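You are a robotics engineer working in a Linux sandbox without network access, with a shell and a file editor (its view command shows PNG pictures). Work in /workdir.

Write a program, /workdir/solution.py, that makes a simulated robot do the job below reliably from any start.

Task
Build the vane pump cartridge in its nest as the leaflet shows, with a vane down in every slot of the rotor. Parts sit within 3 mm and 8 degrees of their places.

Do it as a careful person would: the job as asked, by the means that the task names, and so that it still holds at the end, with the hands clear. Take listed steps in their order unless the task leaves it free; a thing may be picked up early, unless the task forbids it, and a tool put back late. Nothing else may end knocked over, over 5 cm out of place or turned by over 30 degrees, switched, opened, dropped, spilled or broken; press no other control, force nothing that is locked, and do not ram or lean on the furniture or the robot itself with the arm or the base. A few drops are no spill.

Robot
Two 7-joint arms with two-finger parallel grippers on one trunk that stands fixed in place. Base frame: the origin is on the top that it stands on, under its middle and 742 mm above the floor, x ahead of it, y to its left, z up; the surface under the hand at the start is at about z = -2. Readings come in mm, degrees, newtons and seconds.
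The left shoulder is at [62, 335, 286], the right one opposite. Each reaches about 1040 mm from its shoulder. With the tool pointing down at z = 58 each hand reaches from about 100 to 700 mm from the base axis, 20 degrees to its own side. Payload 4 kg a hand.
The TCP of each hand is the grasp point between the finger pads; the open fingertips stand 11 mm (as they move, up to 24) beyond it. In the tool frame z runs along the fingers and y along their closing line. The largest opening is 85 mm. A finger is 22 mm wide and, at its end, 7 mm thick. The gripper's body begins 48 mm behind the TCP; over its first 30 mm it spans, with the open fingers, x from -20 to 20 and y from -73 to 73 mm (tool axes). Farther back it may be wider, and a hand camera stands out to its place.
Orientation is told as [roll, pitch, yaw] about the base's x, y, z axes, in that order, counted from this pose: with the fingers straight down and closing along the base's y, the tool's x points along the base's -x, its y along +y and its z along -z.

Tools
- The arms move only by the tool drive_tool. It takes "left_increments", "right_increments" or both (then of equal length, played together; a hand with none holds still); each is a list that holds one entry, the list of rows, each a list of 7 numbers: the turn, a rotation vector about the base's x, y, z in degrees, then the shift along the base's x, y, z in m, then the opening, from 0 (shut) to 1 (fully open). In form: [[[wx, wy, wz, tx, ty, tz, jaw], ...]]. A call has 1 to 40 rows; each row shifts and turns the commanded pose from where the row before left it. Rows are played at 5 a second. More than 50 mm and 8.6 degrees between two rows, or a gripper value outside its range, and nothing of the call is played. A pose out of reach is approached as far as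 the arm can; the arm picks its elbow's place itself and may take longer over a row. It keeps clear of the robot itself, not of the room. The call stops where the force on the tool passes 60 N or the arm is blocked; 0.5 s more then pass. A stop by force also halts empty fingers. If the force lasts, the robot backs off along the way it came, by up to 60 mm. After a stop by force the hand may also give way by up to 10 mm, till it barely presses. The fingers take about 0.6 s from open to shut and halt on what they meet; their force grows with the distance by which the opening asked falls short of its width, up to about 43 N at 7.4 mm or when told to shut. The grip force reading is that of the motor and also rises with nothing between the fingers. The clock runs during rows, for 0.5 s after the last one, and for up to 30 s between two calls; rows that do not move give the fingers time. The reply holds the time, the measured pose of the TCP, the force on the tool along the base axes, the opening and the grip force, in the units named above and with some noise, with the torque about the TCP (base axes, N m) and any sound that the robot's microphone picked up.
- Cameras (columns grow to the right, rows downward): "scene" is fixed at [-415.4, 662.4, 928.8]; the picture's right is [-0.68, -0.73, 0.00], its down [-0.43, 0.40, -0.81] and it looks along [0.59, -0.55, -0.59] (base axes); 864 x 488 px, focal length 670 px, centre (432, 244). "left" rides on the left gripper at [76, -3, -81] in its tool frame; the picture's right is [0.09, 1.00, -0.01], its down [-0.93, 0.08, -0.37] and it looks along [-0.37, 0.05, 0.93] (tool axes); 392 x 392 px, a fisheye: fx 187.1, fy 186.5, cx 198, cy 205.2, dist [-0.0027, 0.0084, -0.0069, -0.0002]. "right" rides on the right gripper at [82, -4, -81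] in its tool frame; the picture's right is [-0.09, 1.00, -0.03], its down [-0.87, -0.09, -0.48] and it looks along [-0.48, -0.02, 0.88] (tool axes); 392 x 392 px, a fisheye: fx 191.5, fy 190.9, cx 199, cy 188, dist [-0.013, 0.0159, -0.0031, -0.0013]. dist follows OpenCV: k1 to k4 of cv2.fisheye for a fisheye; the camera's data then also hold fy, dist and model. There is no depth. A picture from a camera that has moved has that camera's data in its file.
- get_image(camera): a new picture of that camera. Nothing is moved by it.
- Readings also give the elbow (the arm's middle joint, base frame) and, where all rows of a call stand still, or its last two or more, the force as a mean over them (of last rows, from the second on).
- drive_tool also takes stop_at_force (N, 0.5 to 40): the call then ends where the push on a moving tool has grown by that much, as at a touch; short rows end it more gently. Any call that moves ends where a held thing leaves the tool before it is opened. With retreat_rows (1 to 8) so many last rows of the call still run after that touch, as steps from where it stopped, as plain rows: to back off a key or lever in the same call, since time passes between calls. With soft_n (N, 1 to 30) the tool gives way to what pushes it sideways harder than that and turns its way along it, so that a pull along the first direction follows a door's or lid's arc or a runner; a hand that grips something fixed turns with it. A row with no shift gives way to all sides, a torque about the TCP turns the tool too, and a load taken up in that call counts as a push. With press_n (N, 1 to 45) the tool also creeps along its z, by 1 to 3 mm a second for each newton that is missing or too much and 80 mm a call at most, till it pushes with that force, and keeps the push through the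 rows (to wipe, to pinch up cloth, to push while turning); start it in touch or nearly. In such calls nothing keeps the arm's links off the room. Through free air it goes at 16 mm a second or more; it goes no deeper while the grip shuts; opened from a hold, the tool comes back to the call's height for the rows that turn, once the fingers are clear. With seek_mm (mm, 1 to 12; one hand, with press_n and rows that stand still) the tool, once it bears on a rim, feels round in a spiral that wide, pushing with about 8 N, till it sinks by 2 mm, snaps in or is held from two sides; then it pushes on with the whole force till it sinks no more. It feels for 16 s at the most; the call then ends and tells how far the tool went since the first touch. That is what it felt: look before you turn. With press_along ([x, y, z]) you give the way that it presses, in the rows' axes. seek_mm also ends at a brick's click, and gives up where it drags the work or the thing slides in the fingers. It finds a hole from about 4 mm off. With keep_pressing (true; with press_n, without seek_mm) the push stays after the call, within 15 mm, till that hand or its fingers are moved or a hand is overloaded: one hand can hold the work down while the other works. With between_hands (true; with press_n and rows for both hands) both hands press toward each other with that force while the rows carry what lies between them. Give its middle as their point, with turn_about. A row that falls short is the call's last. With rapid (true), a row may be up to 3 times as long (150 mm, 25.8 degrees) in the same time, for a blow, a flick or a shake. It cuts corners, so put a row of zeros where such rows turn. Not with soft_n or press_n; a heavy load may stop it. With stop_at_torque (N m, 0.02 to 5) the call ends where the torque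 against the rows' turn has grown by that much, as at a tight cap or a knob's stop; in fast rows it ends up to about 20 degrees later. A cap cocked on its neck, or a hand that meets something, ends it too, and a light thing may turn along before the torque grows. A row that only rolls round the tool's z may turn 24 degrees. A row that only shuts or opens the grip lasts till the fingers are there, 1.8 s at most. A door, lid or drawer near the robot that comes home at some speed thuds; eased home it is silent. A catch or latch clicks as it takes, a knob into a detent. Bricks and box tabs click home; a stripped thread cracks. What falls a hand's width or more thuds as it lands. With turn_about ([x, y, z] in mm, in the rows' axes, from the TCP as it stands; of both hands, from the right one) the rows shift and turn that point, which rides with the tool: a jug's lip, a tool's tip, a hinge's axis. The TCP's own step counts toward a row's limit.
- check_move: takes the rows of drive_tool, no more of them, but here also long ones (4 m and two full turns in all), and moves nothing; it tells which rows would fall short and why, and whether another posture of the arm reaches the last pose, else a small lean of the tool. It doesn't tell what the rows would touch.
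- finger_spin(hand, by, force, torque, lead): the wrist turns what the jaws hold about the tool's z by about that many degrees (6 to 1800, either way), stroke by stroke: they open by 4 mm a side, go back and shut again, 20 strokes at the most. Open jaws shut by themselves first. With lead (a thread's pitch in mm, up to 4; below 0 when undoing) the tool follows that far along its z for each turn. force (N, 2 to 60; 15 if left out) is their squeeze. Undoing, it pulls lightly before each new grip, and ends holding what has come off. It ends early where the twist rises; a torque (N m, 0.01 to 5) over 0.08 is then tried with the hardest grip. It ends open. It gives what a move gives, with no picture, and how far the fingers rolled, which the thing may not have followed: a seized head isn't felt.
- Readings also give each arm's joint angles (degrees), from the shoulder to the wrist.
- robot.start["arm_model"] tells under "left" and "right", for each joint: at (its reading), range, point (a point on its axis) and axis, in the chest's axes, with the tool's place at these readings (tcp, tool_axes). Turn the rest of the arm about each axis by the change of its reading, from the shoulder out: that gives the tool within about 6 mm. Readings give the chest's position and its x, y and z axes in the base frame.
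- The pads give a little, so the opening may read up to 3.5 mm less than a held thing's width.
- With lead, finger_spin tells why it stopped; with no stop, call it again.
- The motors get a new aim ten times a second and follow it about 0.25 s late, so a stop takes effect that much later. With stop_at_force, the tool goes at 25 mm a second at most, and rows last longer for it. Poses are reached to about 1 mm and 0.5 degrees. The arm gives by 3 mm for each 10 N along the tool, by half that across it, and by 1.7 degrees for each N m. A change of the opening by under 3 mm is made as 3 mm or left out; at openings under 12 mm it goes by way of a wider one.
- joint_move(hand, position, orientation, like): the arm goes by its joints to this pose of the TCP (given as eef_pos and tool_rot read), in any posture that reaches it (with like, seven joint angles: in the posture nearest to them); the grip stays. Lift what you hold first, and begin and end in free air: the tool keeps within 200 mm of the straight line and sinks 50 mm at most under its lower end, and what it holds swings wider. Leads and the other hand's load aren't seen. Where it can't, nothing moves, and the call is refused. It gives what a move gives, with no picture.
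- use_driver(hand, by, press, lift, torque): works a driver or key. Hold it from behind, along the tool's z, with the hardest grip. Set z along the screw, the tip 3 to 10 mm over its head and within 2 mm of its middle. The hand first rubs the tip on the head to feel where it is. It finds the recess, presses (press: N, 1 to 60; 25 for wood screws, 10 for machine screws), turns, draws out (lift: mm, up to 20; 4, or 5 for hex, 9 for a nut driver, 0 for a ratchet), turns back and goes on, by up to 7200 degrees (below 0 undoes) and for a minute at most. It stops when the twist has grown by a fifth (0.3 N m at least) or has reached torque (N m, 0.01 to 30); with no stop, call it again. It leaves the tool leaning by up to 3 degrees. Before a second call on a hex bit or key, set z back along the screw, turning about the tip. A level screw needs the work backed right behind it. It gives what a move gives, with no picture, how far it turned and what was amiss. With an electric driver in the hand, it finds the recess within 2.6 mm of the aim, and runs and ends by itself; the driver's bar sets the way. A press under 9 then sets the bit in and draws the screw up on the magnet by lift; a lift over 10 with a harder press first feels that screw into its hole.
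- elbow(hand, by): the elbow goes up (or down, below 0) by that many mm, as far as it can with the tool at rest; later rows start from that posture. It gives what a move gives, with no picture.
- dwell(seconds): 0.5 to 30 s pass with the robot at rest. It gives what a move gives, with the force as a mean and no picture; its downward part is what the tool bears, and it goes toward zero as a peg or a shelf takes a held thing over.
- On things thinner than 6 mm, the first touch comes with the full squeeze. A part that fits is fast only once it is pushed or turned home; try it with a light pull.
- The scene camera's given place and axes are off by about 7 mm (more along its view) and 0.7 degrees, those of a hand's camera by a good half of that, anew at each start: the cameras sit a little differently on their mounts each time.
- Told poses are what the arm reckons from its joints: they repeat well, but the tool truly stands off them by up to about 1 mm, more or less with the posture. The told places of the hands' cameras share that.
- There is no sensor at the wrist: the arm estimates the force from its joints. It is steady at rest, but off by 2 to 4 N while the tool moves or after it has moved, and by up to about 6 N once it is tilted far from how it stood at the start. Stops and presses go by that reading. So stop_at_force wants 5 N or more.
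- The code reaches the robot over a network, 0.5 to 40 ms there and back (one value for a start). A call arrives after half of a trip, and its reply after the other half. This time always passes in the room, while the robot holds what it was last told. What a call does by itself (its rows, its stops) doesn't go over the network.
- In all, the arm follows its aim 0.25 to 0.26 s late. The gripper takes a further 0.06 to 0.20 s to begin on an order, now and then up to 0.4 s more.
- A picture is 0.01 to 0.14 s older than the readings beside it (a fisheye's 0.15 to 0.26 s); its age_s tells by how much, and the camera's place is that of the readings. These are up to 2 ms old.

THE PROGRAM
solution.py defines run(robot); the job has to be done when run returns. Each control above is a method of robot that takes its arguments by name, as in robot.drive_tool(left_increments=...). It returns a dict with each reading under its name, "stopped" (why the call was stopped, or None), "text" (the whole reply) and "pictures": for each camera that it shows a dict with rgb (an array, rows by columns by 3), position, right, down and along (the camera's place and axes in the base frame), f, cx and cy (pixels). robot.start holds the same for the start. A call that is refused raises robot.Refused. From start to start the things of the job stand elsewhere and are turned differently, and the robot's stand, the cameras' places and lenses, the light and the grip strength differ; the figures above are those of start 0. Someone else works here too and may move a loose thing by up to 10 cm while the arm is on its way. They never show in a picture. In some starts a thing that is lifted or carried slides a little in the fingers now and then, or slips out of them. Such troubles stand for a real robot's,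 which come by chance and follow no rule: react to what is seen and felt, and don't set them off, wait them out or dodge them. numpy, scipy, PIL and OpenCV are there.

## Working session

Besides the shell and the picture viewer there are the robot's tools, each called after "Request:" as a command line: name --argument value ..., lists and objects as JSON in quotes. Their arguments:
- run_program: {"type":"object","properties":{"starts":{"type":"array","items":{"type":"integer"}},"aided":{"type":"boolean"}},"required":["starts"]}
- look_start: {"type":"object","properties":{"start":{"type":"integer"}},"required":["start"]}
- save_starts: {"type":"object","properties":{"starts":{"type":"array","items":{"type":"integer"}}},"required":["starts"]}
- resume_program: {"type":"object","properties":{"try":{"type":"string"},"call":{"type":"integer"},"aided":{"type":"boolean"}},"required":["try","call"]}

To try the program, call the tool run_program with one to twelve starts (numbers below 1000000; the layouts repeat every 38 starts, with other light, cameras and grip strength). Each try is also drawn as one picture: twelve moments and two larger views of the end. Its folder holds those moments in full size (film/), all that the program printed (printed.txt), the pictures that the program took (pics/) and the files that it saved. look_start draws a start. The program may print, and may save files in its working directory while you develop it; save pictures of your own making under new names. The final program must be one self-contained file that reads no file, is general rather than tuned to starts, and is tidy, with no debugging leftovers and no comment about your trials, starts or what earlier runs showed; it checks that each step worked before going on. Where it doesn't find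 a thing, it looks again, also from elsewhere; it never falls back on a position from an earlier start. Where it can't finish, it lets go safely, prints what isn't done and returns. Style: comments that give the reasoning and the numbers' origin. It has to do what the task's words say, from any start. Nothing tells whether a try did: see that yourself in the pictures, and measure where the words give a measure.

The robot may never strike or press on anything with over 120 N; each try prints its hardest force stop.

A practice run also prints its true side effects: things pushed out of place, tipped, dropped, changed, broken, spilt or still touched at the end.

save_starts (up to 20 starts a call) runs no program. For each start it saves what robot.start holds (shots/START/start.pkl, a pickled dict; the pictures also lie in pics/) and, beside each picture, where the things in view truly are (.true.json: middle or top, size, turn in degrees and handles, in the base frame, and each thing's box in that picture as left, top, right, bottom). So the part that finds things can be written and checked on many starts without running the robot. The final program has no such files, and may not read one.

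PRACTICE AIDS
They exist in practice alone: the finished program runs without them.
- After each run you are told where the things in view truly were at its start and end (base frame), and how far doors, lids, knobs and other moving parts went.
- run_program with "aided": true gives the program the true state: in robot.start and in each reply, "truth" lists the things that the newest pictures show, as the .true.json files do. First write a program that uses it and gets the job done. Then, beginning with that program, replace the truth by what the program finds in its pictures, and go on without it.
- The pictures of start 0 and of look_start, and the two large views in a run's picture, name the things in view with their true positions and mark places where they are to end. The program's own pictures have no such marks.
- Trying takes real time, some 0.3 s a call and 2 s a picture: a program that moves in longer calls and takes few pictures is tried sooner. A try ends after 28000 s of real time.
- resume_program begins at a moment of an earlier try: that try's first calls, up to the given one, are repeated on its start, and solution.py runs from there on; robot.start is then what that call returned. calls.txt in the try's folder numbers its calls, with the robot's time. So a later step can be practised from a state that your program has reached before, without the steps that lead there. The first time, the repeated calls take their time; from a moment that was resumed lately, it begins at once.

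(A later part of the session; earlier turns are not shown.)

```bash
cd /workdir && cat src/p5_arm.py src/p6_bench.py
```

```text
# ---------------------------------------------------------------------------
# An arm with its gripper and camera
# ---------------------------------------------------------------------------

DOWN = np.diag([-1.0, 1.0, -1.0])  # the tool's axes at zero roll, pitch and yaw
WIDE = 85.0                        # the largest opening
CAMERA_OUT = 78.0                  # how far the camera stands out along the tool's x
REACH = (255.0, 728.0)             # wrist from shoulder, short of the elbow's stops
EASY_REACH = 695.0                 # so far the arm still arches well over the leaflet
WRIST_BACK = 310.0                 # from the TCP back to the wrist
WRIST_TURN = 145.0                 # the last joint's range, less a margin for the posture
PARK_HEIGHT = 360.0                # well above the leaflet


class Setback(Exception):
    """A step went wrong; it may be tried again after a fresh look."""


class OutOfReach(Setback):
    """A move fell short of its end."""


def hand_pose(place, yaw):
    return pose(place, turn([0, 0, yaw]) @ DOWN)


def hand_yaw(tool):
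    return yaw_of(tool[:3, :3] @ DOWN)


def lean_of(tool):
    return tilt_of(tool[:3, :3] @ DOWN)


def steps_between(start, end, pace, at_least=1):
    """Poses on the straight way to `end`, at most `pace` mm and 8.4 degrees apart."""
    shift = end[:3, 3] - start[:3, 3]
    swing = turn_vector(end[:3, :3] @ start[:3, :3].T)
    count = int(np.ceil(max(length(shift) / pace, length(swing) / 8.4, at_least, 1)))
    return [pose(start[:3, 3] + shift * k / count, turn(swing * k / count) @ start[:3, :3])
            for k in range(1, count + 1)]


def clearance(tool, opening, points, load=0.0):
    """The least distance from the hand to the points. A load hangs so far below the fingertips.

    The boxes (pads, their backing, links, body, camera) reach up without end, so
    what is clear at a pose is clear on the way down to it.
    """
    half, tip = opening / 2, fingertip(opening)
    boxes = np.array([(-11, 11, half, half + 7, tip + load), (-11, 11, half, half + 14, tip - 6.5),
                      (-20, 20, half, half + 33, tip - 34), (-45, 45, 0, 75, -48), (0, 110, 0, 50, -60)])
    x, y, z = apply(inverse(tool), points).T[..., None]
    gaps = np.stack([np.maximum(boxes[:, 0] - x, x - boxes[:, 1]),
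                     np.maximum(boxes[:, 2] - abs(y), abs(y) - boxes[:, 3]), z - boxes[:, 4]], -1)
    return (length(np.maximum(gaps, 0)) + np.minimum(gaps.max(-1), 0)).min()


class Arm:
    """`aim` is the commanded pose of the tool, `tool` the measured one."""

    def __init__(self, robot, side):
        self.robot, self.side = robot, side
        self.shoulder = np.array([62.0, 335.0 if side == "left" else -335.0, 286.0])
        self.read(robot.start)
        self.aim, self.jaw = self.tool, WIDE
        self.told_mount = inverse(self.tool) @ camera_pose(robot.start["pictures"][side])
        self.mount = self.told_mount
        self.nest = None  # the nest's pose as this arm reckons it
        self.barred = []  # places of the wrist that turned out to be out of reach

    def read(self, reply):
        angles = Rotation.from_euler("xyz", reply[self.side + "_tool_rot"], degrees=True)
        self.tool = pose(reply[self.side + "_eef_pos"], angles.as_matrix() @ DOWN)
        self.opening = reply[self.side + "_opening"]
        self.elbow = np.array(reply[self.side + "_elbow"])
        self.force = np.array(reply[self.side + "_wrist_force"])  #DEV

    def bearing(self, place):
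        x, y = place[:2] - self.shoulder[:2]
        return np.degrees(np.arctan2(y, x))

    def wrist_turn(self, tool):
        """The last joint's angle, roughly: zero with the camera away from the shoulder."""
        return wrap(hand_yaw(tool) - 180 - self.bearing(tool[:3, 3]))

    def wrist(self, tool):
        """From the shoulder to the wrist."""
        return apply(tool, (0, 0, -WRIST_BACK)) - self.shoulder

    def room_inward(self, tool):
        """By how much the wrist keeps off the robot's trunk, and off the other, parked arm."""
        x, y, z = self.shoulder + self.wrist(tool)
        across = -y * np.sign(self.shoulder[1])
        return np.array([x - 160 - 0.25 * across, np.clip(805 - z, 215, 310) - across])

    def slack(self, tool):
        """By how much (mm or degrees) a pose lies inside the arm's reach."""
        wrist = self.wrist(tool)
        farthest = REACH[1] if wrist[2] > 0 else EASY_REACH
        return min(length(wrist) - REACH[0], farthest - length(wrist), *self.room_inward(tool),
                   WRIST_TURN - abs(self.wrist_turn(tool)), *(length(wrist - bar) - 40 for bar in self.barred))

    def within_reach(self, tool, farthest=REACH[1]):
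        """The pose, shifted level into the arm's reach if need be."""
        ahead, outward = np.maximum(-self.room_inward(tool), 0)
        tool = shifted(tool, (ahead, outward * np.sign(self.shoulder[1]), 0))
        wrist = self.wrist(tool)
        limits = np.sqrt(np.maximum(np.square((REACH[0], farthest)) - wrist[2] ** 2, 180 ** 2))
        out = wrist * (1, 1, 0)
        return shifted(tool, unit(out) * np.clip(length(out), *limits) - out)

    @property
    def held_up(self):
        """How far the tool stays above its aim. The arm gives 1 mm for about 3 N."""
        return self.tool[2, 3] - self.aim[2, 3]

    def play(self, path, hold=0, **options):
        """Go through the poses, one a row. Returns why the robot stopped early, if it did."""
        # The robot rounds each row to 0.1 mm; on that grid the errors don't add up.
        path = [pose(tool[:3, 3].round(1), tool[:3, :3]) for tool in [self.aim, *path]]
        path += [path[-1]] * hold
        for first in range(0, len(path) - 1, 40):
            leg = path[first:first + 41]
            rows = [[*turn_vector(b[:3, :3] @ a[:3, :3].T), *(b[:3, 3] - a[:3, 3]) / 1000, self.jaw / WIDE]
                    for a, b in zip(leg, leg[1:])]
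            reply = self.robot.drive_tool(**{self.side + "_increments": [np.array(rows).tolist()]},
                                          **options)
            self.read(reply)
            # A stop, or a row that falls short, leaves the robot's own aim where the tool is.
            astray = length(self.tool[:3, 3] - leg[-1][:3, 3]) > 15
            if reply["stopped"] or astray:
                self.aim = self.tool
                if reply["stopped"]:
                    return reply["stopped"]
                self.barred.append(self.wrist(leg[-1]))
                raise OutOfReach(f"the {self.side} arm does not get there")
            self.aim = leg[-1]
        return None

    def move(self, *targets, pace=40.0, hold=0):
        """Go straight through free air to each target in turn."""
        path = [self.aim]
        for target in targets:
            path += steps_between(path[-1], target, pace)
        stopped = self.play(path[1:], hold)
        if stopped:
            raise Setback(f"the {self.side} arm was stopped: {stopped}")

    def way(self, target, height):
        """Poses that lead to the target by way of at least this height.

        The way bends to stay in reach, and the wrist turns through its middle.
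        """
        start, end = (shifted(tool, max(0, height - tool[2, 3]) * UP) for tool in (self.aim, target))
        swing = (self.wrist_turn(end) - self.wrist_turn(start)
                 + wrap(self.bearing(end[:3, 3]) - self.bearing(start[:3, 3])))
        unswung = pose(end[:3, 3], turn(-swing * UP) @ end[:3, :3])
        across = steps_between(start, unswung, 36, at_least=abs(swing) / 7.5)
        across = [pose(tool[:3, 3], turn(swing * (k + 1) / len(across) * UP) @ tool[:3, :3])
                  for k, tool in enumerate(across)]
        poses = steps_between(self.aim, start, 36) + across + steps_between(end, target, 36)
        return [self.within_reach(tool) for tool in poses]

    def ease(self):
        """Stop pressing down, but stay in touch."""
        if self.held_up > 1:
            self.move(shifted(self.aim, (self.held_up - 0.5) * UP))

    def set_jaw(self, opening):
        self.jaw = opening
        self.play([], hold=1)

    def holds(self, width):
        """The pads give, so a thing reads up to 3.5 mm thinner than it is."""
        return self.jaw == 0 and max(width - 4, 0.4) < self.opening < width + 4

    def raise_elbow(self):
        """Left to itself the elbow sinks to one side, toward the leaflet's top."""
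        line_of_arm = unit(self.wrist(self.tool))
        aside = (self.elbow - self.shoulder) @ unit(np.cross(UP, line_of_arm))
        if self.elbow[2] < 500 and abs(aside) > 45:
            self.read(self.robot.elbow(hand=self.side, by=150))
            note('elbow', self.elbow, aside, (inverse(self.aim) @ self.tool)[:3, 3])

    def park(self):
        """Go up and in front of the own shoulder, elbow up and the wrist mid-range."""
        bearing = 15 * np.sign(self.shoulder[1])
        home = hand_pose(self.shoulder * (1, 1, 0) + 330 * heading(bearing) + PARK_HEIGHT * UP,
                         180 + bearing)
        above = shifted(self.aim, (PARK_HEIGHT - self.aim[2, 3]) * UP)
        self.move(*self.way(above if self.nest is None else home, PARK_HEIGHT))
        self.read(self.robot.joint_move(hand=self.side, position=home[:3, 3].tolist(),
                                        orientation=[0, 0, hand_yaw(home)],
                                        like=[-15, 15, 0, 85, 0, 80, 0]))
        self.aim = home

    def look(self):
        return View(self.robot.get_image(camera=self.side)["pictures"][self.side], self)


# ---------------------------------------------------------------------------
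# The bench: what stands where, and how the arms get round it and look at it
# ---------------------------------------------------------------------------

def outline(half, z, pitch=4.0):
    """Points along the rim of a rectangle, and a few inside it."""
    xs, ys = (np.linspace(-h, h, int(2 * h / pitch) + 2) for h in half)
    return np.concatenate([grid(xs, ys[[0, len(ys) // 2, -1]], z).reshape(-1, 3),
                           grid(xs[[0, -1]], ys, z).reshape(-1, 3)])


def circle(radius, z):
    return radius * heading(np.arange(0, 360, 7.5)) + z * UP


def block_points(size):
    return np.array(list(itertools.product((-0.5, 0, 0.5), repeat=3))) * size


def pin_points():
    """Points on the tops of the shaft, the dowels and the rotor and ring, for a kit of scale 1."""
    dowels = [circle(DOWEL_RADIUS, DOWEL_TOP)[::6] + (x, 0, 0) for x in (-DOWEL_AT, DOWEL_AT)]
    faces = [circle(radius, ROTOR_TOP) for radius in (9, 16, 23, RADIUS)]
    return np.concatenate([circle(SHAFT_RADIUS, SHAFT_TOP)[::3]] + dowels + faces)


class Bench:
    """Only one arm is over the board at a time; the other one is parked."""

    def __init__(self, robot):
        self.robot = robot
        self.arms = [Arm(robot, side) for side in ("left", "right")]
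        self.arm = None
        self.load = None              # what that arm holds
        self.nest, self.scale = None, 1.0
        self.lying = {}               # the poses of the loose round parts, as last seen
        self.vanes = []               # likewise of the loose vanes, the next one to take first
        self.mirages = []             # places where a vane seemed to be but could not be had
        self.lost = None              # the place where a vane went missing
        self.empty = list(range(8))   # the rotor's empty slots
        self.surveys = 0
        self.setbacks = 0

    def on_board(self, x, y, z=0.0):
        return apply(self.nest, np.multiply((x, y, z), self.scale))

    def obstacles(self, but=None):
        """Points on all that stands on or by the board, but for the round part at this pose."""
        fixed = [outline(NEST_HALF, NEST_TOP), pin_points(), circle(RADIUS, 20), circle(RADIUS, 30)]
        fixed += [circle(4.6, 15)[::6] + (x, y, 0) for x, y in BOLTS]
        fixed += [outline(RACK_HALF, RACK_TOP) + (x, y, 0) for x, y in RACKS]
        if not self.surveys:  # vanes may stand anywhere in or beside the racks
            fixed += [outline(np.add(RACK_HALF, 16), VANE[2]) + (x, y, 0) for x, y in RACKS]
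        # The leaflet stands at least 60 mm beyond the parts, and leans away by 35 degrees.
        foot = max([140] + [apply(inverse(self.nest), place[:3, 3])[1] + 60 for place in self.lying.values()])
        leaflet = [grid(np.arange(-450, 350, 20), [foot + 0.7 * z], z - 12)[0] for z in range(0, 281, 20)]
        points = [apply(self.nest, np.concatenate([np.concatenate(fixed) * self.scale] + leaflet))]
        points += [apply(place, circle(part.radius, PART_HEIGHT) * self.scale)
                   for part, place in self.lying.items() if place is not but]
        points += [apply(vane.place, block_points(vane.size * self.scale)) for vane in self.vanes]
        return np.concatenate(points)

    def use(self, arm):
        if self.arm not in (arm, None):
            self.arm.park()
        self.arm = arm
        if arm.nest is not None:
            self.nest, self.scale = arm.nest, arm.scale

    def go(self, target, hold=2):
        """Travel to the target. A steeply leaning hand would sweep a wide circle, so it goes upright."""
        if max(lean_of(self.arm.aim), lean_of(target)) > 30:
            for tool in (self.arm.aim, target):
                self.pass_over(hand_pose((*tool[:2, 3], max(tool[2, 3], self.nest[2, 3] + 100)), hand_yaw(tool)), 0)
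        self.pass_over(target, hold)

    def pass_over(self, target, hold):
        """Go to the target, high enough for the hand and its load to pass over everything."""
        arm, points = self.arm, self.obstacles()
        arm.raise_elbow()
        below = max(fingertip(min(arm.opening, arm.jaw)), self.load.below(target) if self.load else 0)
        height = max(self.nest[2, 3] + 36 + below, arm.aim[2, 3], target[2, 3])
        for tool in arm.way(target, height):
            near = length(points[:, :2] - tool[:2, 3]) < 85
            height = max(height, points[near, 2].max(initial=0) + 12 + below)
        arm.move(*arm.way(target, height), hold=hold)

    def over_board(self, tool):
        """Whether the wrist stays over or by the board; what stands farther off is not known."""
        return over(BOARD, apply(inverse(self.nest) @ tool, -WRIST_BACK * UP) / self.scale, 100)

    def vantage(self, arm, tool):
        """The nearest pose that is in easy reach and keeps the open hand off everything."""
        points = self.obstacles()
        for rise in range(0, 300, 5):
            raised = arm.within_reach(shifted(tool, rise * UP), EASY_REACH)
            if clearance(raised, WIDE, points) > 10:
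                break
        return raised

    def look_from(self, tool):
        """A view from about this pose; after each setback from a slightly different one."""
        if self.setbacks:
            tool = shifted(tool, 8 * heading(137.5 * self.setbacks))
        self.arm.jaw = WIDE
        with contextlib.suppress(OutOfReach):  # a view from where it gets to will do
            self.go(self.vantage(self.arm, tool))
        return self.arm.look()

    def overhead(self, point, height, change_arm):
        """Choose the arm and the pose that put a camera over the point, the TCP so high over the board."""
        options = []
        for arm in self.arms if change_arm else [self.arm]:
            for yaw in hand_yaw(arm.aim) + np.arange(0, 360, 30):
                place = (*point[:2], self.nest[2, 3] + height) + CAMERA_OUT * heading(yaw)
                tool = self.vantage(arm, hand_pose(place, yaw))
                turned = arm.wrist_turn(tool)
                cost = (length(tool[:3, 3] - place) + 0.08 * abs(turned - arm.wrist_turn(arm.aim))
                        + 0.04 * abs(turned) + 45 * (arm is not self.arm))
                if abs(turned) < WRIST_TURN - 20:
                    options.append((cost, arm, tool))
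        _, arm, tool = min(options, key=first_of)
        self.use(arm)
        return tool

    def look_down(self, point, height, change_arm=True):
        return self.look_from(self.overhead(point, height, change_arm))

    def look_aslant(self, tool, steps):
        """A view from the first of these steps (x, y in the tool's axes) that there is room for."""
        tools = [nudged(tool, (x, y, 0, 0, 0, 0)) for x, y in steps]
        misses = [length((self.vantage(self.arm, moved) - moved)[:3, 3]) // 15 for moved in tools]
        return self.look_from(tools[np.argmin(misses)])

    def look_twice(self, point, height, change_arm=True):
        """A view from above and one from the side, which together tell heights."""
        above = self.look_down(point, height, change_arm)
        return [above, self.look_aslant(self.arm.aim, ((65, 0), (0, 65), (0, -65), (-65, 0)))]

    def look_round(self, point, height):
        """Views from three sides and from above."""
        tool = self.overhead(point, height, True)
        return [self.look_from(nudged(tool, (x, y, 0, 0, 0, 0))) for x, y in ((0, 55), (50, 0), (0, -55), (0, 0))]


def track_nest(bench, view):
    """Make sure that the nest is in its place. The board is loose; if it has shifted, follow it."""
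    place, share = locate_bolts(view, bench.nest, bench.scale)
    note('nest?', show(inverse(bench.nest) @ place), share)
    if share < 0.55:
        raise Setback("the nest is not to be seen")
    shift = place @ inverse(bench.nest)
    if length((place - bench.nest)[:3, 3]) > 3 or abs(yaw_of(shift)) > 2.5:  # more than the arm errs
        bench.nest = place
        for arm in bench.arms:
            arm.nest = shift @ arm.nest
        bench.lying = {part: shift @ lies for part, lies in bench.lying.items()}
        bench.vanes = [vane._replace(place=shift @ vane.place) for vane in bench.vanes]


def find_nest(bench):
    """Park the arms and find the nest roughly, in the first pictures or else from farther out."""
    def views():
        cameras = {"scene": None, **{arm.side: arm for arm in bench.arms}}
        yield [View(picture, cameras[name]) for name, picture in bench.robot.start["pictures"].items()]
        yield [View(bench.robot.get_image(camera="scene")["pictures"]["scene"])]
        for (out, bearing), arm in itertools.product(((330, -45), (560, -25), (560, 20)), bench.arms):
            bearing *= np.sign(arm.shoulder[1])
            place = arm.shoulder * (1, 1, 0) + out * heading(bearing) + PARK_HEIGHT * UP
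            bench.use(arm)
            arm.move(*arm.way(hand_pose(place, 180 + bearing), PARK_HEIGHT), hold=2)
            yield [arm.look()]

    for arm in bench.arms:
        arm.park()
    found = []
    for batch in views():
        found += map(spot_nest, batch)
        score, bench.nest, bench.scale = max(found, key=first_of)
        note('nest', score, show(bench.nest))
        if score > 0.85:  # other things in the room score up to about 0.8
            break
    return score > 0.6


def measure_nest(bench, arm):
    """Let the arm measure the bare nest, and with it its own camera."""
    bench.use(arm)
    yaw, views = 180 + arm.bearing(bench.nest[:3, 3]) + wrap(25 * bench.setbacks, 90), []
    for back, aside, arm.jaw in ((0, 0, WIDE), (60, 0, WIDE), (0, 60, WIDE), (-60, 0, WIDE / 2), (0, -60, 0)):
        place = apply(flat_pose(bench.nest[:3, 3], yaw), (CAMERA_OUT + back, aside, 102))
        arm.move(*arm.way(hand_pose(place, yaw), max(arm.aim[2, 3], place[2])), hold=3)
        views.append(arm.look())
    arm.jaw = WIDE
    seat_camera(arm, views)
    score, nest, scale = spot_nest(views[0])
    nest, scale, share = calibrate(arm, views, nest, scale) if score > 0.5 else (None, None, 0)
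    note('calibrated', arm.side, score, share, nest[:3, 3], yaw_of(nest), scale * 100)
    if share < 0.7:
        raise Setback(f"the {arm.side} camera does not make out the nest")
    bench.nest, bench.scale = arm.nest, arm.scale = nest, scale
    return True
```

```bash
cd /workdir && cat src/p7_grip.py src/p8_round.py
```

```text
# ---------------------------------------------------------------------------
# Picking up, lowering and letting go
# ---------------------------------------------------------------------------

# held: the thing's pose in the tool's frame; seat: where it goes, in the nest's frame.
Grip = namedtuple("Grip", "arm held opening seat")

HOVER = 45.0                   # the straight way down to a grip or a seat
LEANS = (0, 10, -10, 20, -20)  # about the closing line; each 10 degrees bring the wrist 54 mm nearer


class Load(namedtuple("Load", "part held width points")):
    """A thing in the hand. part: None for a vane; points: on its outline, in its own frame."""

    def below(self, tool):
        """How far it hangs under the TCP."""
        return tool[2, 3] - apply(tool @ self.held, self.points)[:, 2].min()


def fingertips_at(point, yaw, lean, opening):
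    """The tool's pose that puts the middle of the fingertips at the point."""
    return nudged(hand_pose(point, yaw), (0, 0, 0, 0, lean, 0)) @ pose(-fingertip(opening) * UP)


def choose_grip(bench, place, options, openings, points):
    """The best of the options (cost, held, seats), with one of openings(held) and the arm for it.

    Room for the fingers counts most, then room to the ends of the arm's reach.
    """
    def slack(arm, tool):
        return min(arm.slack(tool), arm.slack(shifted(tool, 30 * UP)))

    points = points[length(points - place[:3, 3]) < 300]
    grips = []
    for cost, held, seats in options:
        tool = place @ inverse(held)
        room, opening = max((min(clearance(tool, opening, points), 6) - 0.02 * opening, opening)
                            for opening in openings(held))
        for arm, seat in itertools.product(bench.arms, seats):
            slacks = np.array([slack(arm, tool), slack(arm, bench.nest @ seat @ inverse(held))])
            swing = abs(arm.wrist_turn(tool) - arm.wrist_turn(arm.aim)) if arm is bench.arm else 500
            if slacks.min() > 0:
                total = (cost - 4 * room - 20 * min(room - 1, 0) + 0.012 * swing
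                         + (np.maximum(70 - slacks, 0) ** 2).sum() / 400)
                grips.append((total, room, Grip(arm, held, opening, seat)))
    if not grips:
        raise Setback("no arm reaches it")
    _, room, grip = min(grips, key=first_of)
    note('grip', grip.arm.side, 'room', room, 'open', grip.opening, 'lean', tilt_of(inverse(grip.held) @ pose(axes=DOWN)), grip.held[:3, 3])
    return grip


def pick(bench, place, grip, width, feel=False):
    """Close the fingers on the thing; returns its pose in the tool's frame.

    With feel, the fingertips first go down onto what it lies on.
    """
    arm, tool = bench.arm, shifted(place @ inverse(grip.held), 3 * feel * UP)
    back = nudged(tool, (0, 0, -22, 0, 0, 0))
    arm.jaw = grip.opening
    bench.go(back, hold=4)
    if arm.play(steps_between(arm.aim, tool, 5), stop_at_force=12) or arm.held_up > 2.5:
        arm.move(back, pace=10)
        raise Setback("the fingers met something on their way down")
    if feel:
        lower(arm, place, grip.held, 3, -5)
        arm.ease()
    arm.set_jaw(0)
    note('picked', arm.opening, width, (inverse(place @ inverse(grip.held)) @ arm.tool)[:3, 3], arm.force)
    if not arm.holds(width):
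        arm.set_jaw(grip.opening)
        arm.move(back, pace=10)
        raise Setback("the fingers did not close on it")
    # The fingers centre it along their closing line; otherwise it stays where it stood.
    return shifted(grip.held, (apply(inverse(arm.tool), place[:3, 3]) - grip.held[:3, 3]) * (1, 0, 1))


def lift(bench):
    """Draw the load straight up. If it sticks, ease it round; it must not drag the board along."""
    arm, held = bench.arm, bench.load.held
    start = arm.aim
    for x, y, yaw in ((0, 0, 0), (0, 0, 3), (0, 0, -3), (0, 1, 0), (0, -1, 0), (1, 0, 0), (-1, 0, 0)):
        arm.move(shifted(start @ held @ flat_pose((x, y, 0), yaw), 14 * UP) @ inverse(held), pace=7)
        if arm.held_up > -4:
            return
    arm.move(start, pace=7)
    let_go(bench)
    raise Setback("it sticks where it stands")


def lower(arm, seat, held, height, lowest, strokes=()):
    """Lower the held thing from `height` to `lowest` over its seat, feeling round when held up.

    The arm serves as a spring: an aim 2 mm under the tool presses with about 6 N.
    A stroke is a list of (x, y, yaw) in the seat's axes. Returns the height reached.
    """
    def at(x=0.0, y=0.0, yaw=0.0):
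        return seat @ flat_pose((x, y, height), yaw) @ inverse(held)

    arm.move(at(), pace=5)
    while height + arm.held_up > lowest + 1:
        if arm.held_up < 1.6:
            height = max(height - 2, min(height - 1, lowest))
            arm.move(at())
            note('  h', height, (inverse(at()) @ arm.tool)[:3, 3], arm.force)
            continue
        height += arm.held_up - 2
        for stroke in strokes:
            arm.move(*(at(*step) for step in stroke))
            note('    w', np.array(stroke[-1]), (inverse(at()) @ arm.tool)[:3, 3], arm.force)
            if arm.held_up < 0.9:
                seat = flat_pose((*(arm.tool @ held)[:2, 3], seat[2, 3]), yaw_of(seat) + stroke[-1][2])
                break
        else:
            break
    return height + arm.held_up


def let_go(bench):
    """Open the fingers a little and draw them up; returns where the load was left."""
    arm, load = bench.arm, bench.load
    place = arm.tool @ load.held
    arm.ease()  # else the arm springs down as the fingers open
    arm.set_jaw(load.width + 9.5)
    bench.load = None
    arm.move(nudged(arm.aim, (0, 0, -24, 0, 0, 0)), pace=10)
    return place


def free_spots(bench, lean, next_tools):
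    """Poses of the hand, leaning so far, that rest the load on a free spot of the board, the best first.

    next_tools(place) tells what other poses the hand is to take up there afterwards.
    """
    arm, load, points = bench.arm, bench.load, bench.obstacles()
    options = []
    for spot in apply(bench.nest, grid(np.arange(-240, 241, 30), np.arange(-130, 61, 27)) * bench.scale).reshape(-1, 3):
        room = length((points - spot)[:, :2]).min()
        for swing in range(-150, 181, 30) if room > 40 else ():
            tool = fingertips_at(spot, hand_yaw(arm.aim) + swing, lean, 0)
            tool[:3, 3] = spot + (tool - tool @ load.held)[:3, 3] * (1, 1, 0) + load.below(tool) * UP
            tools = [tool, hand_pose(tool[:3, 3], hand_yaw(tool)), *next_tools(tool @ load.held)]
            slack = min(map(arm.slack, tools))
            if all(map(bench.over_board, tools)):
                options.append((min(room, 60) + min(slack, 50) + 10 * min(slack, 0) - 0.05 * abs(swing)
                                - 0.04 * (length(spot - bench.nest[:3, 3]) + length(spot - arm.aim[:3, 3])), tools))
    tried = []
    for _, tools in sorted(options, key=first_of, reverse=True):
        if (all(length((tools[0] - other)[:3, 3]) > 60 for other in tried)
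                and min(clearance(tool, load.width + 10, points) for tool in tools) > 8):
            tried.append(tools[0])
            yield tools[0]


def set_down(bench, lean, next_tools=lambda place: []):
    """Rest the load on the board, by feel, and let go of it; returns its pose."""
    arm = bench.arm
    for tool in itertools.islice(free_spots(bench, lean, next_tools), 3):
        bench.go(shifted(tool, 30 * UP), hold=0)
        if not arm.play(steps_between(arm.aim, shifted(tool, 9 * UP), 4), stop_at_force=10):
            lower(arm, pose(), inverse(tool), 7, -6)
            break
    return let_go(bench)


def free_hand(bench):
    """Put down what is left in the hand after a setback, and note where it is, or was lost."""
    arm, load = bench.arm, bench.load
    if load is None:
        return
    arm.set_jaw(0)
    if arm.holds(load.width):
        place = set_down(bench, np.degrees(np.arcsin(arm.aim[2, 0])))
    else:
        place, bench.load = arm.tool @ load.held, None
    if load.part:
        bench.lying[load.part] = place
    else:
        bench.lost = place[:3, 3]


# ---------------------------------------------------------------------------
# The round parts
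# ---------------------------------------------------------------------------

def note_parts(bench, view, part):
    """Note where a view shows this part and the later ones; returns the places suggested for it."""
    parts = PARTS[PARTS.index(part):]
    found = [spot_part(view, other, bench.nest, bench.scale) for other in parts]
    note('spot', [[(round(float(a), 2), b[:2, 3].astype(int).tolist()) for a, b in f] for f in found])
    for other, places in zip(parts, found):
        if places and (other not in bench.lying or places[0][0] > 0.2):
            bench.lying[other] = places[0][1]
    return [place for _, place in found[0]]


def find_part(bench, part):
    """Search the board for the part and measure it from close by: (pose, views)."""
    def guesses():
        if part in bench.lying:
            yield bench.lying.pop(part)
        for x, y in ((-170, 0), (0, 30), (190, 30), (190, -120), (0, -120), (-220, -120), (-260, 60)):
            yield from note_parts(bench, bench.look_down(bench.on_board(x, y), 160), part)[:2]
        yield bench.nest

    for guess in guesses():
        by_nest = length((guess - bench.nest)[:2, 3]) < 60  # there it may have come to rest on the pins
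        heights = np.arange(0, SHAFT_TOP + 1, 8) if by_nest else np.array([0, -BOARD_THICK])
        views = bench.look_twice(guess[:3, 3], 110 if by_nest else 80)
        note_parts(bench, views[0], part)
        place, share = measure_part(views, part, guess[:3, 3], bench.nest[2, 3] + heights * bench.scale,
                                    bench.scale)
        note('measured', part.name, show(place), share)
        if share > 0.7 and is_bronze(views[0], place, part, bench.scale) == part.bronze:
            return place, views
    raise Setback(f"the {part.name} is nowhere to be seen")


def level(place):
    """A part that stands within the error of measurement of upright, stands upright."""
    if tilt_of(place) > 4:
        return place
    return flat_pose(apply(place, 20 * UP) - 20 * UP, yaw_of(place))


def part_grip(bench, part, place):
    width, options = part.width * bench.scale, []
    for yaw, lean in itertools.product(np.arange(0, 360, 15.0), LEANS):
        # The fingertips' lower corners stay at the same depth, however the hand leans.
        z = (PART_HEIGHT - part.depth) * bench.scale + 11 * np.sin(np.radians(abs(lean)))
        # With the rotor, the fingers have to come down clear of the dowels.
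        seats = [flat_pose(part.seat * bench.scale * UP, turned) for turned in range(0, 360, part.symmetry)
                 if part is not ROTOR or abs(wrap(yaw + turned, 180)) <= 45]
        # The camera sees the holes best between the fingers.
        cost = 0.06 * abs(wrap(yaw, part.symmetry)) + 0.4 * abs(lean)
        options.append((cost, inverse(fingertips_at(z * UP, yaw, lean, width)), seats))
    rim = apply(place, circle(part.width / 2, PART_HEIGHT) * bench.scale)
    return choose_grip(bench, place, options, lambda _: (width + 7, width + 14),
                       np.vstack([bench.obstacles(but=place), rim]))


def take_part(bench, part):
    """Find the part, make sure of it once more from right above, and grip it; returns its seat."""
    place, views = find_part(bench, part)
    place = bench.lying[part] = level(place)
    grip = part_grip(bench, part, place)
    if grip.arm is not bench.arm:
        bench.use(grip.arm)
        views = [bench.look_down(place[:3, 3], 80, change_arm=False)]
    edges, width = part.edges(bench.scale), part.width * bench.scale
    views.append(bench.look_from(nudged(place @ inverse(grip.held), (0, 0, -HOVER, 0, 0, 0))))
    if fit_pose(views[-1:], edges, place, [1, 1, 0.3, 0.3, 0.3, 1], (4, 2, 1.5))[1] < 0.6:
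        raise Setback(f"the {part.name} is no longer where it was")
    place = level(fit_pose(views, edges, place, [2, 2, 2, 2, 2, 2], (3, 2, 1.5))[0])
    note('relook', show(place))
    held = pick(bench, place, grip, width)
    bench.load = Load(part, held, width, circle(part.radius * bench.scale, 0))
    lift(bench)
    del bench.lying[part]
    return bench.nest @ grip.seat


def put_in_part(bench, part):
    seat = take_part(bench, part)
    arm, held = bench.arm, bench.load.held
    v0 = arm.look()  #DEV
    bench.go(shifted(seat, (PUMP_TOP + 4 - part.seat) * bench.scale * UP) @ inverse(held))
    keep('carried', views=[v0, arm.look()], part=part, held=held, scale=bench.scale)
    # Widening half circles, with a twist to and fro for the dowels and the shaft's square.
    strokes = [[(*radius * heading(angle)[:2], radius * np.sin(np.radians(1.5 * angle)))
                for angle in first + np.array([60.0, 120, 180])]
               for radius in (0.8, 1.6, 2.4, 3.2, 4.0) for first in (0, 180)]
    # Within 8 mm of its seat it is on all of its pins.
    if lower(arm, seat, held, (part.meets - part.seat) * bench.scale + 4, 6, strokes) > 8:
        raise Setback(f"the {part.name} does not go onto its pins")
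    arm.play(steps_between(arm.aim, shifted(arm.aim, -14 * UP), 2), stop_at_force=15)
    note('pressed', (inverse(seat) @ arm.tool @ held)[:3, 3], arm.force)
    bench.lying[part] = let_go(bench)


def part_is_in(bench, part):
    """Whether the camera shows the part on its seat."""
    views = bench.look_twice(bench.nest[:3, 3], 100, change_arm=False)
    track_nest(bench, views[0])
    seat, edges = shifted(bench.nest, part.seat * bench.scale * UP), part.edges(bench.scale)
    edges.posts += [np.subtract(pin, (0, 0, 0, part.seat, part.seat)) * bench.scale for pin in PINS]
    place, share = fit_pose(views, edges, seat, [2, 2, 3, 1, 1, 3], (3, 2, 1.5))
    off = inverse(seat) @ place
    note('seated?', part.name, show(off), share)
    keep('seated', views=views, part=part, nest=bench.nest, scale=bench.scale)
    if share > 0.6 and length(off[:3, 3]) < 2.7 and length(turn_vector(off[:3, :3])) < 7:
        bench.lying.pop(part, None)
        return True
    return False
```

```bash
cd /workdir && cat src/p9_loose.py src/pa_vanes.py src/pb_run.py
```

```text
# ---------------------------------------------------------------------------
# Loose vanes: finding them, and standing up those that have fallen
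# ---------------------------------------------------------------------------

# A fallen vane is gripped by one end with the hand leaning so far, camera on top. A quarter
# turn about the closing line then stands it up, with the camera still clear of the board.
STEEP = 55.0


def around(point, radius):
    return lambda points: length((points - point)[..., :2]) < radius


def failures_at(bench, place):
    return sum(length(place[:3, 3] - mirage) < 6 for mirage in bench.mirages)


def note_vanes(bench, views, finders, region):
    """Put the vanes that the views show ahead of the known ones, as far as some are missing."""
    taken = ([around(place[:3, 3], (part.radius + 3) * bench.scale) for part, place in bench.lying.items()]
             + [around(vane.place[:3, 3], 8) for vane in bench.vanes])

    def allowed(points):
        return region(points) & ~np.any([inside(points) for inside in taken], 0)

    missing = max(len(bench.empty) - len(bench.vanes), 0)
    found = [vane._replace(merit=vane.merit * 0.7 ** failures_at(bench, vane.place))
             for vane in find_vanes(finders, views, bench.nest, bench.scale, allowed, missing + 8)]
    found.sort(key=first_of, reverse=True)
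    note('vanes', [(round(float(v.merit), 2), int(v.size[2]), apply(inverse(bench.nest), v.place[:3, 3]).astype(int).tolist()) for v in found[:missing + 4]])
    keep('survey', views=views, nest=bench.nest, scale=bench.scale)
    bench.vanes[:0] = [vane for vane in found[:missing] if vane.merit > 0.6]


def survey_vanes(bench):
    """Look for the vanes that are still needed: first by the racks, then ever farther round them."""
    margin = 72 * min(bench.surveys, 5)
    rows = grid(np.arange(105 - margin, 251 + min(margin, 72), 72),
                np.arange(-105 - min(margin, 65), 26 + min(margin, 65), 65))
    views = [bench.look_down(bench.on_board(*spot), 55) for k, row in enumerate(rows) for spot in row[::(-1) ** k]]
    finders = (standing_vanes, stray_vanes) if bench.surveys else (standing_vanes,)
    bench.surveys += 1
    note_vanes(bench, views, finders, around(bench.nest[:3, 3], np.inf))


def seek_lost_vane(bench):
    """A vane that has slipped from the fingers, or was moved, is mostly within a hand's width."""
    point, bench.lost = bench.lost, None
    note_vanes(bench, bench.look_round(point, 70), (standing_vanes, stray_vanes), around(point, 125))


def steep_grips(size, scale):
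    """A fallen vane's poses in the hand, with the pads' lowest corners 4 mm in from either end."""
    corner = np.multiply(size, (0.5, 0, -0.5)) * scale - (4, 0, 0)
    tool = nudged(fingertips_at(corner, 0, STEEP, size[1]), (11, 0, 0, 0, 0, 0))
    return [inverse(flat_pose(0, yaw) @ tool) for yaw in (0, 180)]


def fallen_grip(bench, vane):
    """A steep grip if there is room for it, else one from above, by the sides or by the ends."""
    size, here = vane.size * bench.scale, [inverse(bench.nest) @ vane.place]
    options = [(20 * failures_at(bench, vane.place), held, here) for held in steep_grips(vane.size, bench.scale)
               if bench.over_board(vane.place @ inverse(held)) and tilt_of(vane.place) < 4]
    for yaw, share in itertools.product(range(0, 360, 90), np.linspace(-1, 1, 7)):
        span, width = size[:2] if yaw % 180 == 0 else size[1::-1]
        aside = share * (11 + span / 2 - min(span, 5.5))  # at the most, the pads keep 5.5 mm of it
        tool = nudged(fingertips_at(-size[2] / 2 * UP, yaw, 0, width), (aside, 0, 0, 0, 0, 0))
        options.append((10 + 3 * abs(share) + 0.3 * (width - size[1]), inverse(tool), here))
    points = bench.obstacles()
    return choose_grip(bench, vane.place, options, lambda held: abs(held[1, :3]) @ size + np.array([5, 9, 13]),
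                       points[apply(inverse(vane.place), points)[:, 2] > 2 - size[2] / 2])


def raise_vane(bench):
    """Stand the next vane up, or else lay it where there is room to do so."""
    guess = bench.vanes[0].place[:3, 3]
    views = bench.look_round(guess, guess[2] - bench.nest[2, 3] + 35)
    vane = bench.vanes[0] = confirm_vane(bench, views, guess, (stray_vanes,))
    if vane.size is VANE:
        return
    grip = fallen_grip(bench, vane)
    size, steep = vane.size * bench.scale, steep_grips(vane.size, bench.scale)
    width = abs(grip.held[1, :3]) @ size
    bench.use(grip.arm)
    take_up(bench, Load(None, pick(bench, vane.place, grip, width, feel=True), width, block_points(size)))

    def to_stand_it(place):
        return [place @ inverse(steep[0]), nudged(place, (0, 0, size[0] / 2, 0, -90, 0)) @ inverse(steep[0])]

    if lean_of(inverse(grip.held)) > STEEP / 2:
        place = set_down(bench, STEEP - 90)
        yaw = hand_yaw(bench.arm.aim) + 90 * (vane.size is FLAT)
        bench.vanes.insert(0, Vane(1.0, VANE, flat_pose(place[:3, 3], yaw)))
    else:
        bench.vanes.insert(0, vane._replace(place=set_down(bench, 0, to_stand_it)))


def confirm_vane(bench, views, guess, finders):
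    """The vane that close views show at about this point, by the first of the finders that sees one."""
    for finder in finders:
        found = find_vanes((finder,), views, bench.nest, bench.scale, around(guess, 14), 2)
        note('vane', finder.__name__[:5], [(round(float(v.merit), 2), int(v.size[2]), show(v.place).round(1).tolist()) for v in found[:2]])
        if found and found[0].merit > 1:
            return found[0]
    raise Setback("no vane is there")


def take_up(bench, load):
    bench.load = load
    bench.vanes.pop(0)
    lift(bench)


# ---------------------------------------------------------------------------
# Putting the vanes in
# ---------------------------------------------------------------------------

VANE_DEPTHS = (7.0, 5.0)  # how far the fingers reach down a vane; at 5 their backs clear its neighbours
VANE_ASIDE = 3.5          # a vane sits off the pads' middle, so that they clear the shaft
DARK, LIGHT = -0.5, 0.08  # limits of slot_contrast; typical are -1.3 when empty and 0.3 with a vane


def slot_pose(slot, scale):
    """A seated vane's pose in the nest's frame, midway between the slot's root and the ring."""
    angle = SLOT_ANGLES[slot]
    middle = (SLOT_ROOT + bore_radius(angle)) / 2 * heading(angle) + (PLATE_TOP + VANE[2] / 2) * UP
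    return flat_pose(middle * scale, angle)


def stood_up(bench, place):
    """A standing vane's pose once the fingers have set it straight; in a rack it may lean."""
    middle, yaw = place[:3, 3].copy(), yaw_of(place)
    on_board = bench.on_board(0, 0, VANE[2] / 2)[2]
    if abs(middle[2] - on_board) < 4.5:
        if tilt_of(place) > 5:
            middle -= place[:3, 2] * (middle[2] - bench.on_board(0, 0, RACK_TOP - 2)[2])
        if min(length((bench.on_board(*slot) - middle)[:2]) for slot in RACK_SLOTS) < 6:
            yaw -= wrap(yaw - yaw_of(bench.nest) - 90, 180)  # gripped askew, it would jam in the slot
        middle[2] = on_board
    return flat_pose(middle, yaw)


def fingers_clear(seat, held, depth, scale):
    """Whether the fingers can open clear of the pins, with the vane so deep in its slot."""
    tool = shifted(seat, (PART_HEIGHT * scale - depth) * UP) @ inverse(held)
    return min(clearance(tool, opening, pin_points() * scale) for opening in (VANE[1], 12)) > 1.4


def vane_grip(bench, place, slots):
    scale, options = bench.scale, []
    for yaw, side, depth, lean in itertools.product((0, 180), (1, -1), VANE_DEPTHS, LEANS):
        tool = fingertips_at((VANE[2] / 2 * scale - depth) * UP, yaw, lean, VANE[1])
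        held = inverse(shifted(tool, side * VANE_ASIDE * np.sign(tool[0, 0]) * tool[:3, 0]))
        seats = [slot_pose(slot, scale) @ flat_pose(0, 90 - 90 * side) for slot in slots]
        options.append((0.4 * abs(lean) + 3 * (VANE_DEPTHS[0] - depth), held,
                        [seat for seat in seats if fingers_clear(seat, held, 4, scale)]))
    return choose_grip(bench, place, options, lambda _: (9, 13, 18, 24, 30), bench.obstacles())


def measure_vane(bench, grip):
    """Look at the next vane from either side and then from between the fingers."""
    guess = bench.vanes[0].place
    bench.use(grip.arm)
    hover = shifted(stood_up(bench, guess) @ inverse(grip.held), 10 * UP)
    level_frame = flat_pose(0, hand_yaw(hover))
    views = [bench.look_from(shifted(hover, apply(level_frame, step)))
             for step in ((55, 55, 0), (55, -55, 0), (0, 0, 0))]
    keep('vane', views=views, guess=guess, scale=bench.scale, nest=bench.nest)
    bench.vanes[0] = confirm_vane(bench, views, guess[:3, 3], (standing_vanes, stray_vanes))


def take_vane(bench, slots):
    """Grip the next vane in a way that suits one of the slots; returns its seat in the nest's frame."""
    measured = False
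    for _ in range(7):
        if bench.vanes[0].size is not VANE:
            raise_vane(bench)
            measured = False
            continue
        place = stood_up(bench, bench.vanes[0].place)
        grip = vane_grip(bench, place, slots)
        # Errors of the arm cancel out where it has measured the vane in the posture that grips it.
        swing = hand_yaw(place @ inverse(grip.held)) - hand_yaw(bench.arm.aim)
        if measured and grip.arm is bench.arm and abs(wrap(swing)) < 25:
            break
        measure_vane(bench, grip)
        measured = True
    else:
        raise Setback("the vane's pose remains in doubt")
    size = VANE * bench.scale
    held = pick(bench, place, grip, size[1])
    if tilt_of(bench.vanes[0].place) > 9:  # it was wedged; set straight and let go, it sinks to the rack's floor
        bench.arm.set_jaw(12)
        bench.arm.set_jaw(0)
    take_up(bench, Load(None, held, size[1], block_points(size)))
    return grip.seat


def put_in_vane(bench, _):
    if not bench.vanes:
        survey_vanes(bench)
    if not bench.vanes:
        raise Setback("no loose vane is to be seen")
    known = len(bench.vanes)
    try:
        # The leaflet fills the four slots on its own side first.
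        seat = take_vane(bench, [slot for slot in bench.empty if slot // 4 == bench.empty[0] // 4])
    except Setback:
        if len(bench.vanes) == known:  # it was not even taken up, so it is looked for afresh
            bench.lost = bench.vanes.pop(0).place[:3, 3]
            bench.mirages.append(bench.lost)
        raise
    arm, load, scale = bench.arm, bench.load, bench.scale
    arm.look()  #DEV
    above = shifted(bench.nest @ seat, (SHAFT_TOP + 12 - PLATE_TOP) * scale * UP) @ inverse(load.held)
    camera_to_shaft = (bench.nest - above @ arm.mount)[:3, 3] * (1, 1, 0)
    bench.go(arm.within_reach(shifted(above, 0.85 * camera_to_shaft)))
    view = arm.look()
    track_nest(bench, view)
    rotor = measure_rotor(view, bench.nest, scale)
    slot = int(np.argmax(heading(SLOT_ANGLES) @ seat[:3, 3]))
    if slot_contrast(view, rotor, SLOT_ANGLES[slot], scale) > DARK / 2:
        raise Setback("the slot is not free")
    note('rotor', show(inverse(bench.nest) @ rotor), 'slot', yaw_of(seat))
    keep('rotor', view=view, held=load.held, empty=list(bench.empty), scale=scale, nest=bench.nest, rotor=rotor)
    mouth = PART_HEIGHT * scale
    bench.go(shifted(rotor @ seat, (mouth + 12) * UP) @ inverse(load.held), hold=0)
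    # The fingers stop short of the dowels; from there the vane slides home by its own weight.
    depth = 4 + 0.5 * sum(fingers_clear(seat, load.held, deeper, scale) for deeper in np.arange(4.5, 9, 0.5))
    strokes = [[(x, y, 0)] for x, sway in ((0, 1.2), (0, 2), (1, 2), (-1, 2), (2, 2), (-2, 2))
               for y in (sway, 0, -sway, 0)]
    if lower(arm, rotor @ seat, load.held, mouth + 4, mouth - depth, strokes) > mouth - 0.6 * depth:
        raise Setback("the vane does not go into its slot")
    let_go(bench)
    bench.empty.remove(slot)


def vanes_are_in(bench, count):
    """Whether the camera shows that many vanes down in their slots."""
    above, contrasts = bench.overhead(bench.nest[:3, 3], 90, False), []
    for steps in (((0, 45), (45, 0)), ((0, -45), (-45, 0)), ((0, 0),)):  # the shaft may hide a slot
        view = bench.look_aslant(above, steps)
        track_nest(bench, view)
        rotor = measure_rotor(view, bench.nest, bench.scale)
        contrasts.append([slot_contrast(view, rotor, angle, bench.scale) for angle in SLOT_ANGLES])
        note('slots', np.array(contrasts[-1]))
        keep('after', view=view, scale=bench.scale, nest=bench.nest)
        dark, light = np.min(contrasts, 0) < DARK, np.max(contrasts, 0) > LIGHT
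        if (dark | light).all():
            break
    bench.empty = [slot for slot in range(len(dark)) if dark[slot] or (slot in bench.empty and not light[slot])]
    return len(dark) - len(bench.empty) >= count


# ---------------------------------------------------------------------------
# The job
# ---------------------------------------------------------------------------

ATTEMPTS = 8

# The leaflet's steps, after the base plate, which stands in the nest: (name, do, check, what).
STEPS = ([("the " + part.name, put_in_part, part_is_in, part) for part in (ROTOR, RING)]
         + [(f"vane {count}", put_in_vane, vanes_are_in, count) for count in range(1, 9)]
         + [("the " + COVER.name, put_in_part, part_is_in, COVER)])


def attempt(bench, action, *what):
    """Begin the action with an empty hand; returns its result, or None after a setback."""
    try:
        free_hand(bench)
        if bench.lost is not None:
            seek_lost_vane(bench)
        return action(bench, *what)
    except (Setback, bench.robot.Refused) as setback:
        print(f"Setback: {setback}.")
        note('SETBACK', setback)
        bench.setbacks += 1
        return None


def get_ready(bench):
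    """Find the nest and let each arm that reaches it measure it; returns whether one did."""
    if not any(attempt(bench, find_nest) for _ in range(3)):
        return False
    near = [arm for arm in bench.arms if length(bench.nest[:2, 3] - arm.shoulder[:2]) < REACH[1] + 60]
    bench.arms = [arm for arm in near if any(attempt(bench, measure_nest, arm) for _ in range(3))]
    return bool(bench.arms)


def build(bench):
    """Go through the steps in their order; returns the names of those not done."""
    done = 0
    if get_ready(bench):
        for _, put_in, is_in, what in STEPS:
            for _ in range(ATTEMPTS):
                attempt(bench, put_in, what)
                if attempt(bench, is_in, what):
                    break
            else:
                break
            done += 1
    return [step[0] for step in STEPS[done:]]


def withdraw(bench):
    if bench.arm is not None:
        bench.arm.park()
    return True


def run(robot):
    bench = Bench(robot)
    missing = build(bench)
    if not any(attempt(bench, withdraw) for _ in range(3)):
        print("The arm could not be parked.")
    print(f"Not done: {', '.join(missing)}." if missing else "The cartridge is built.")
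```

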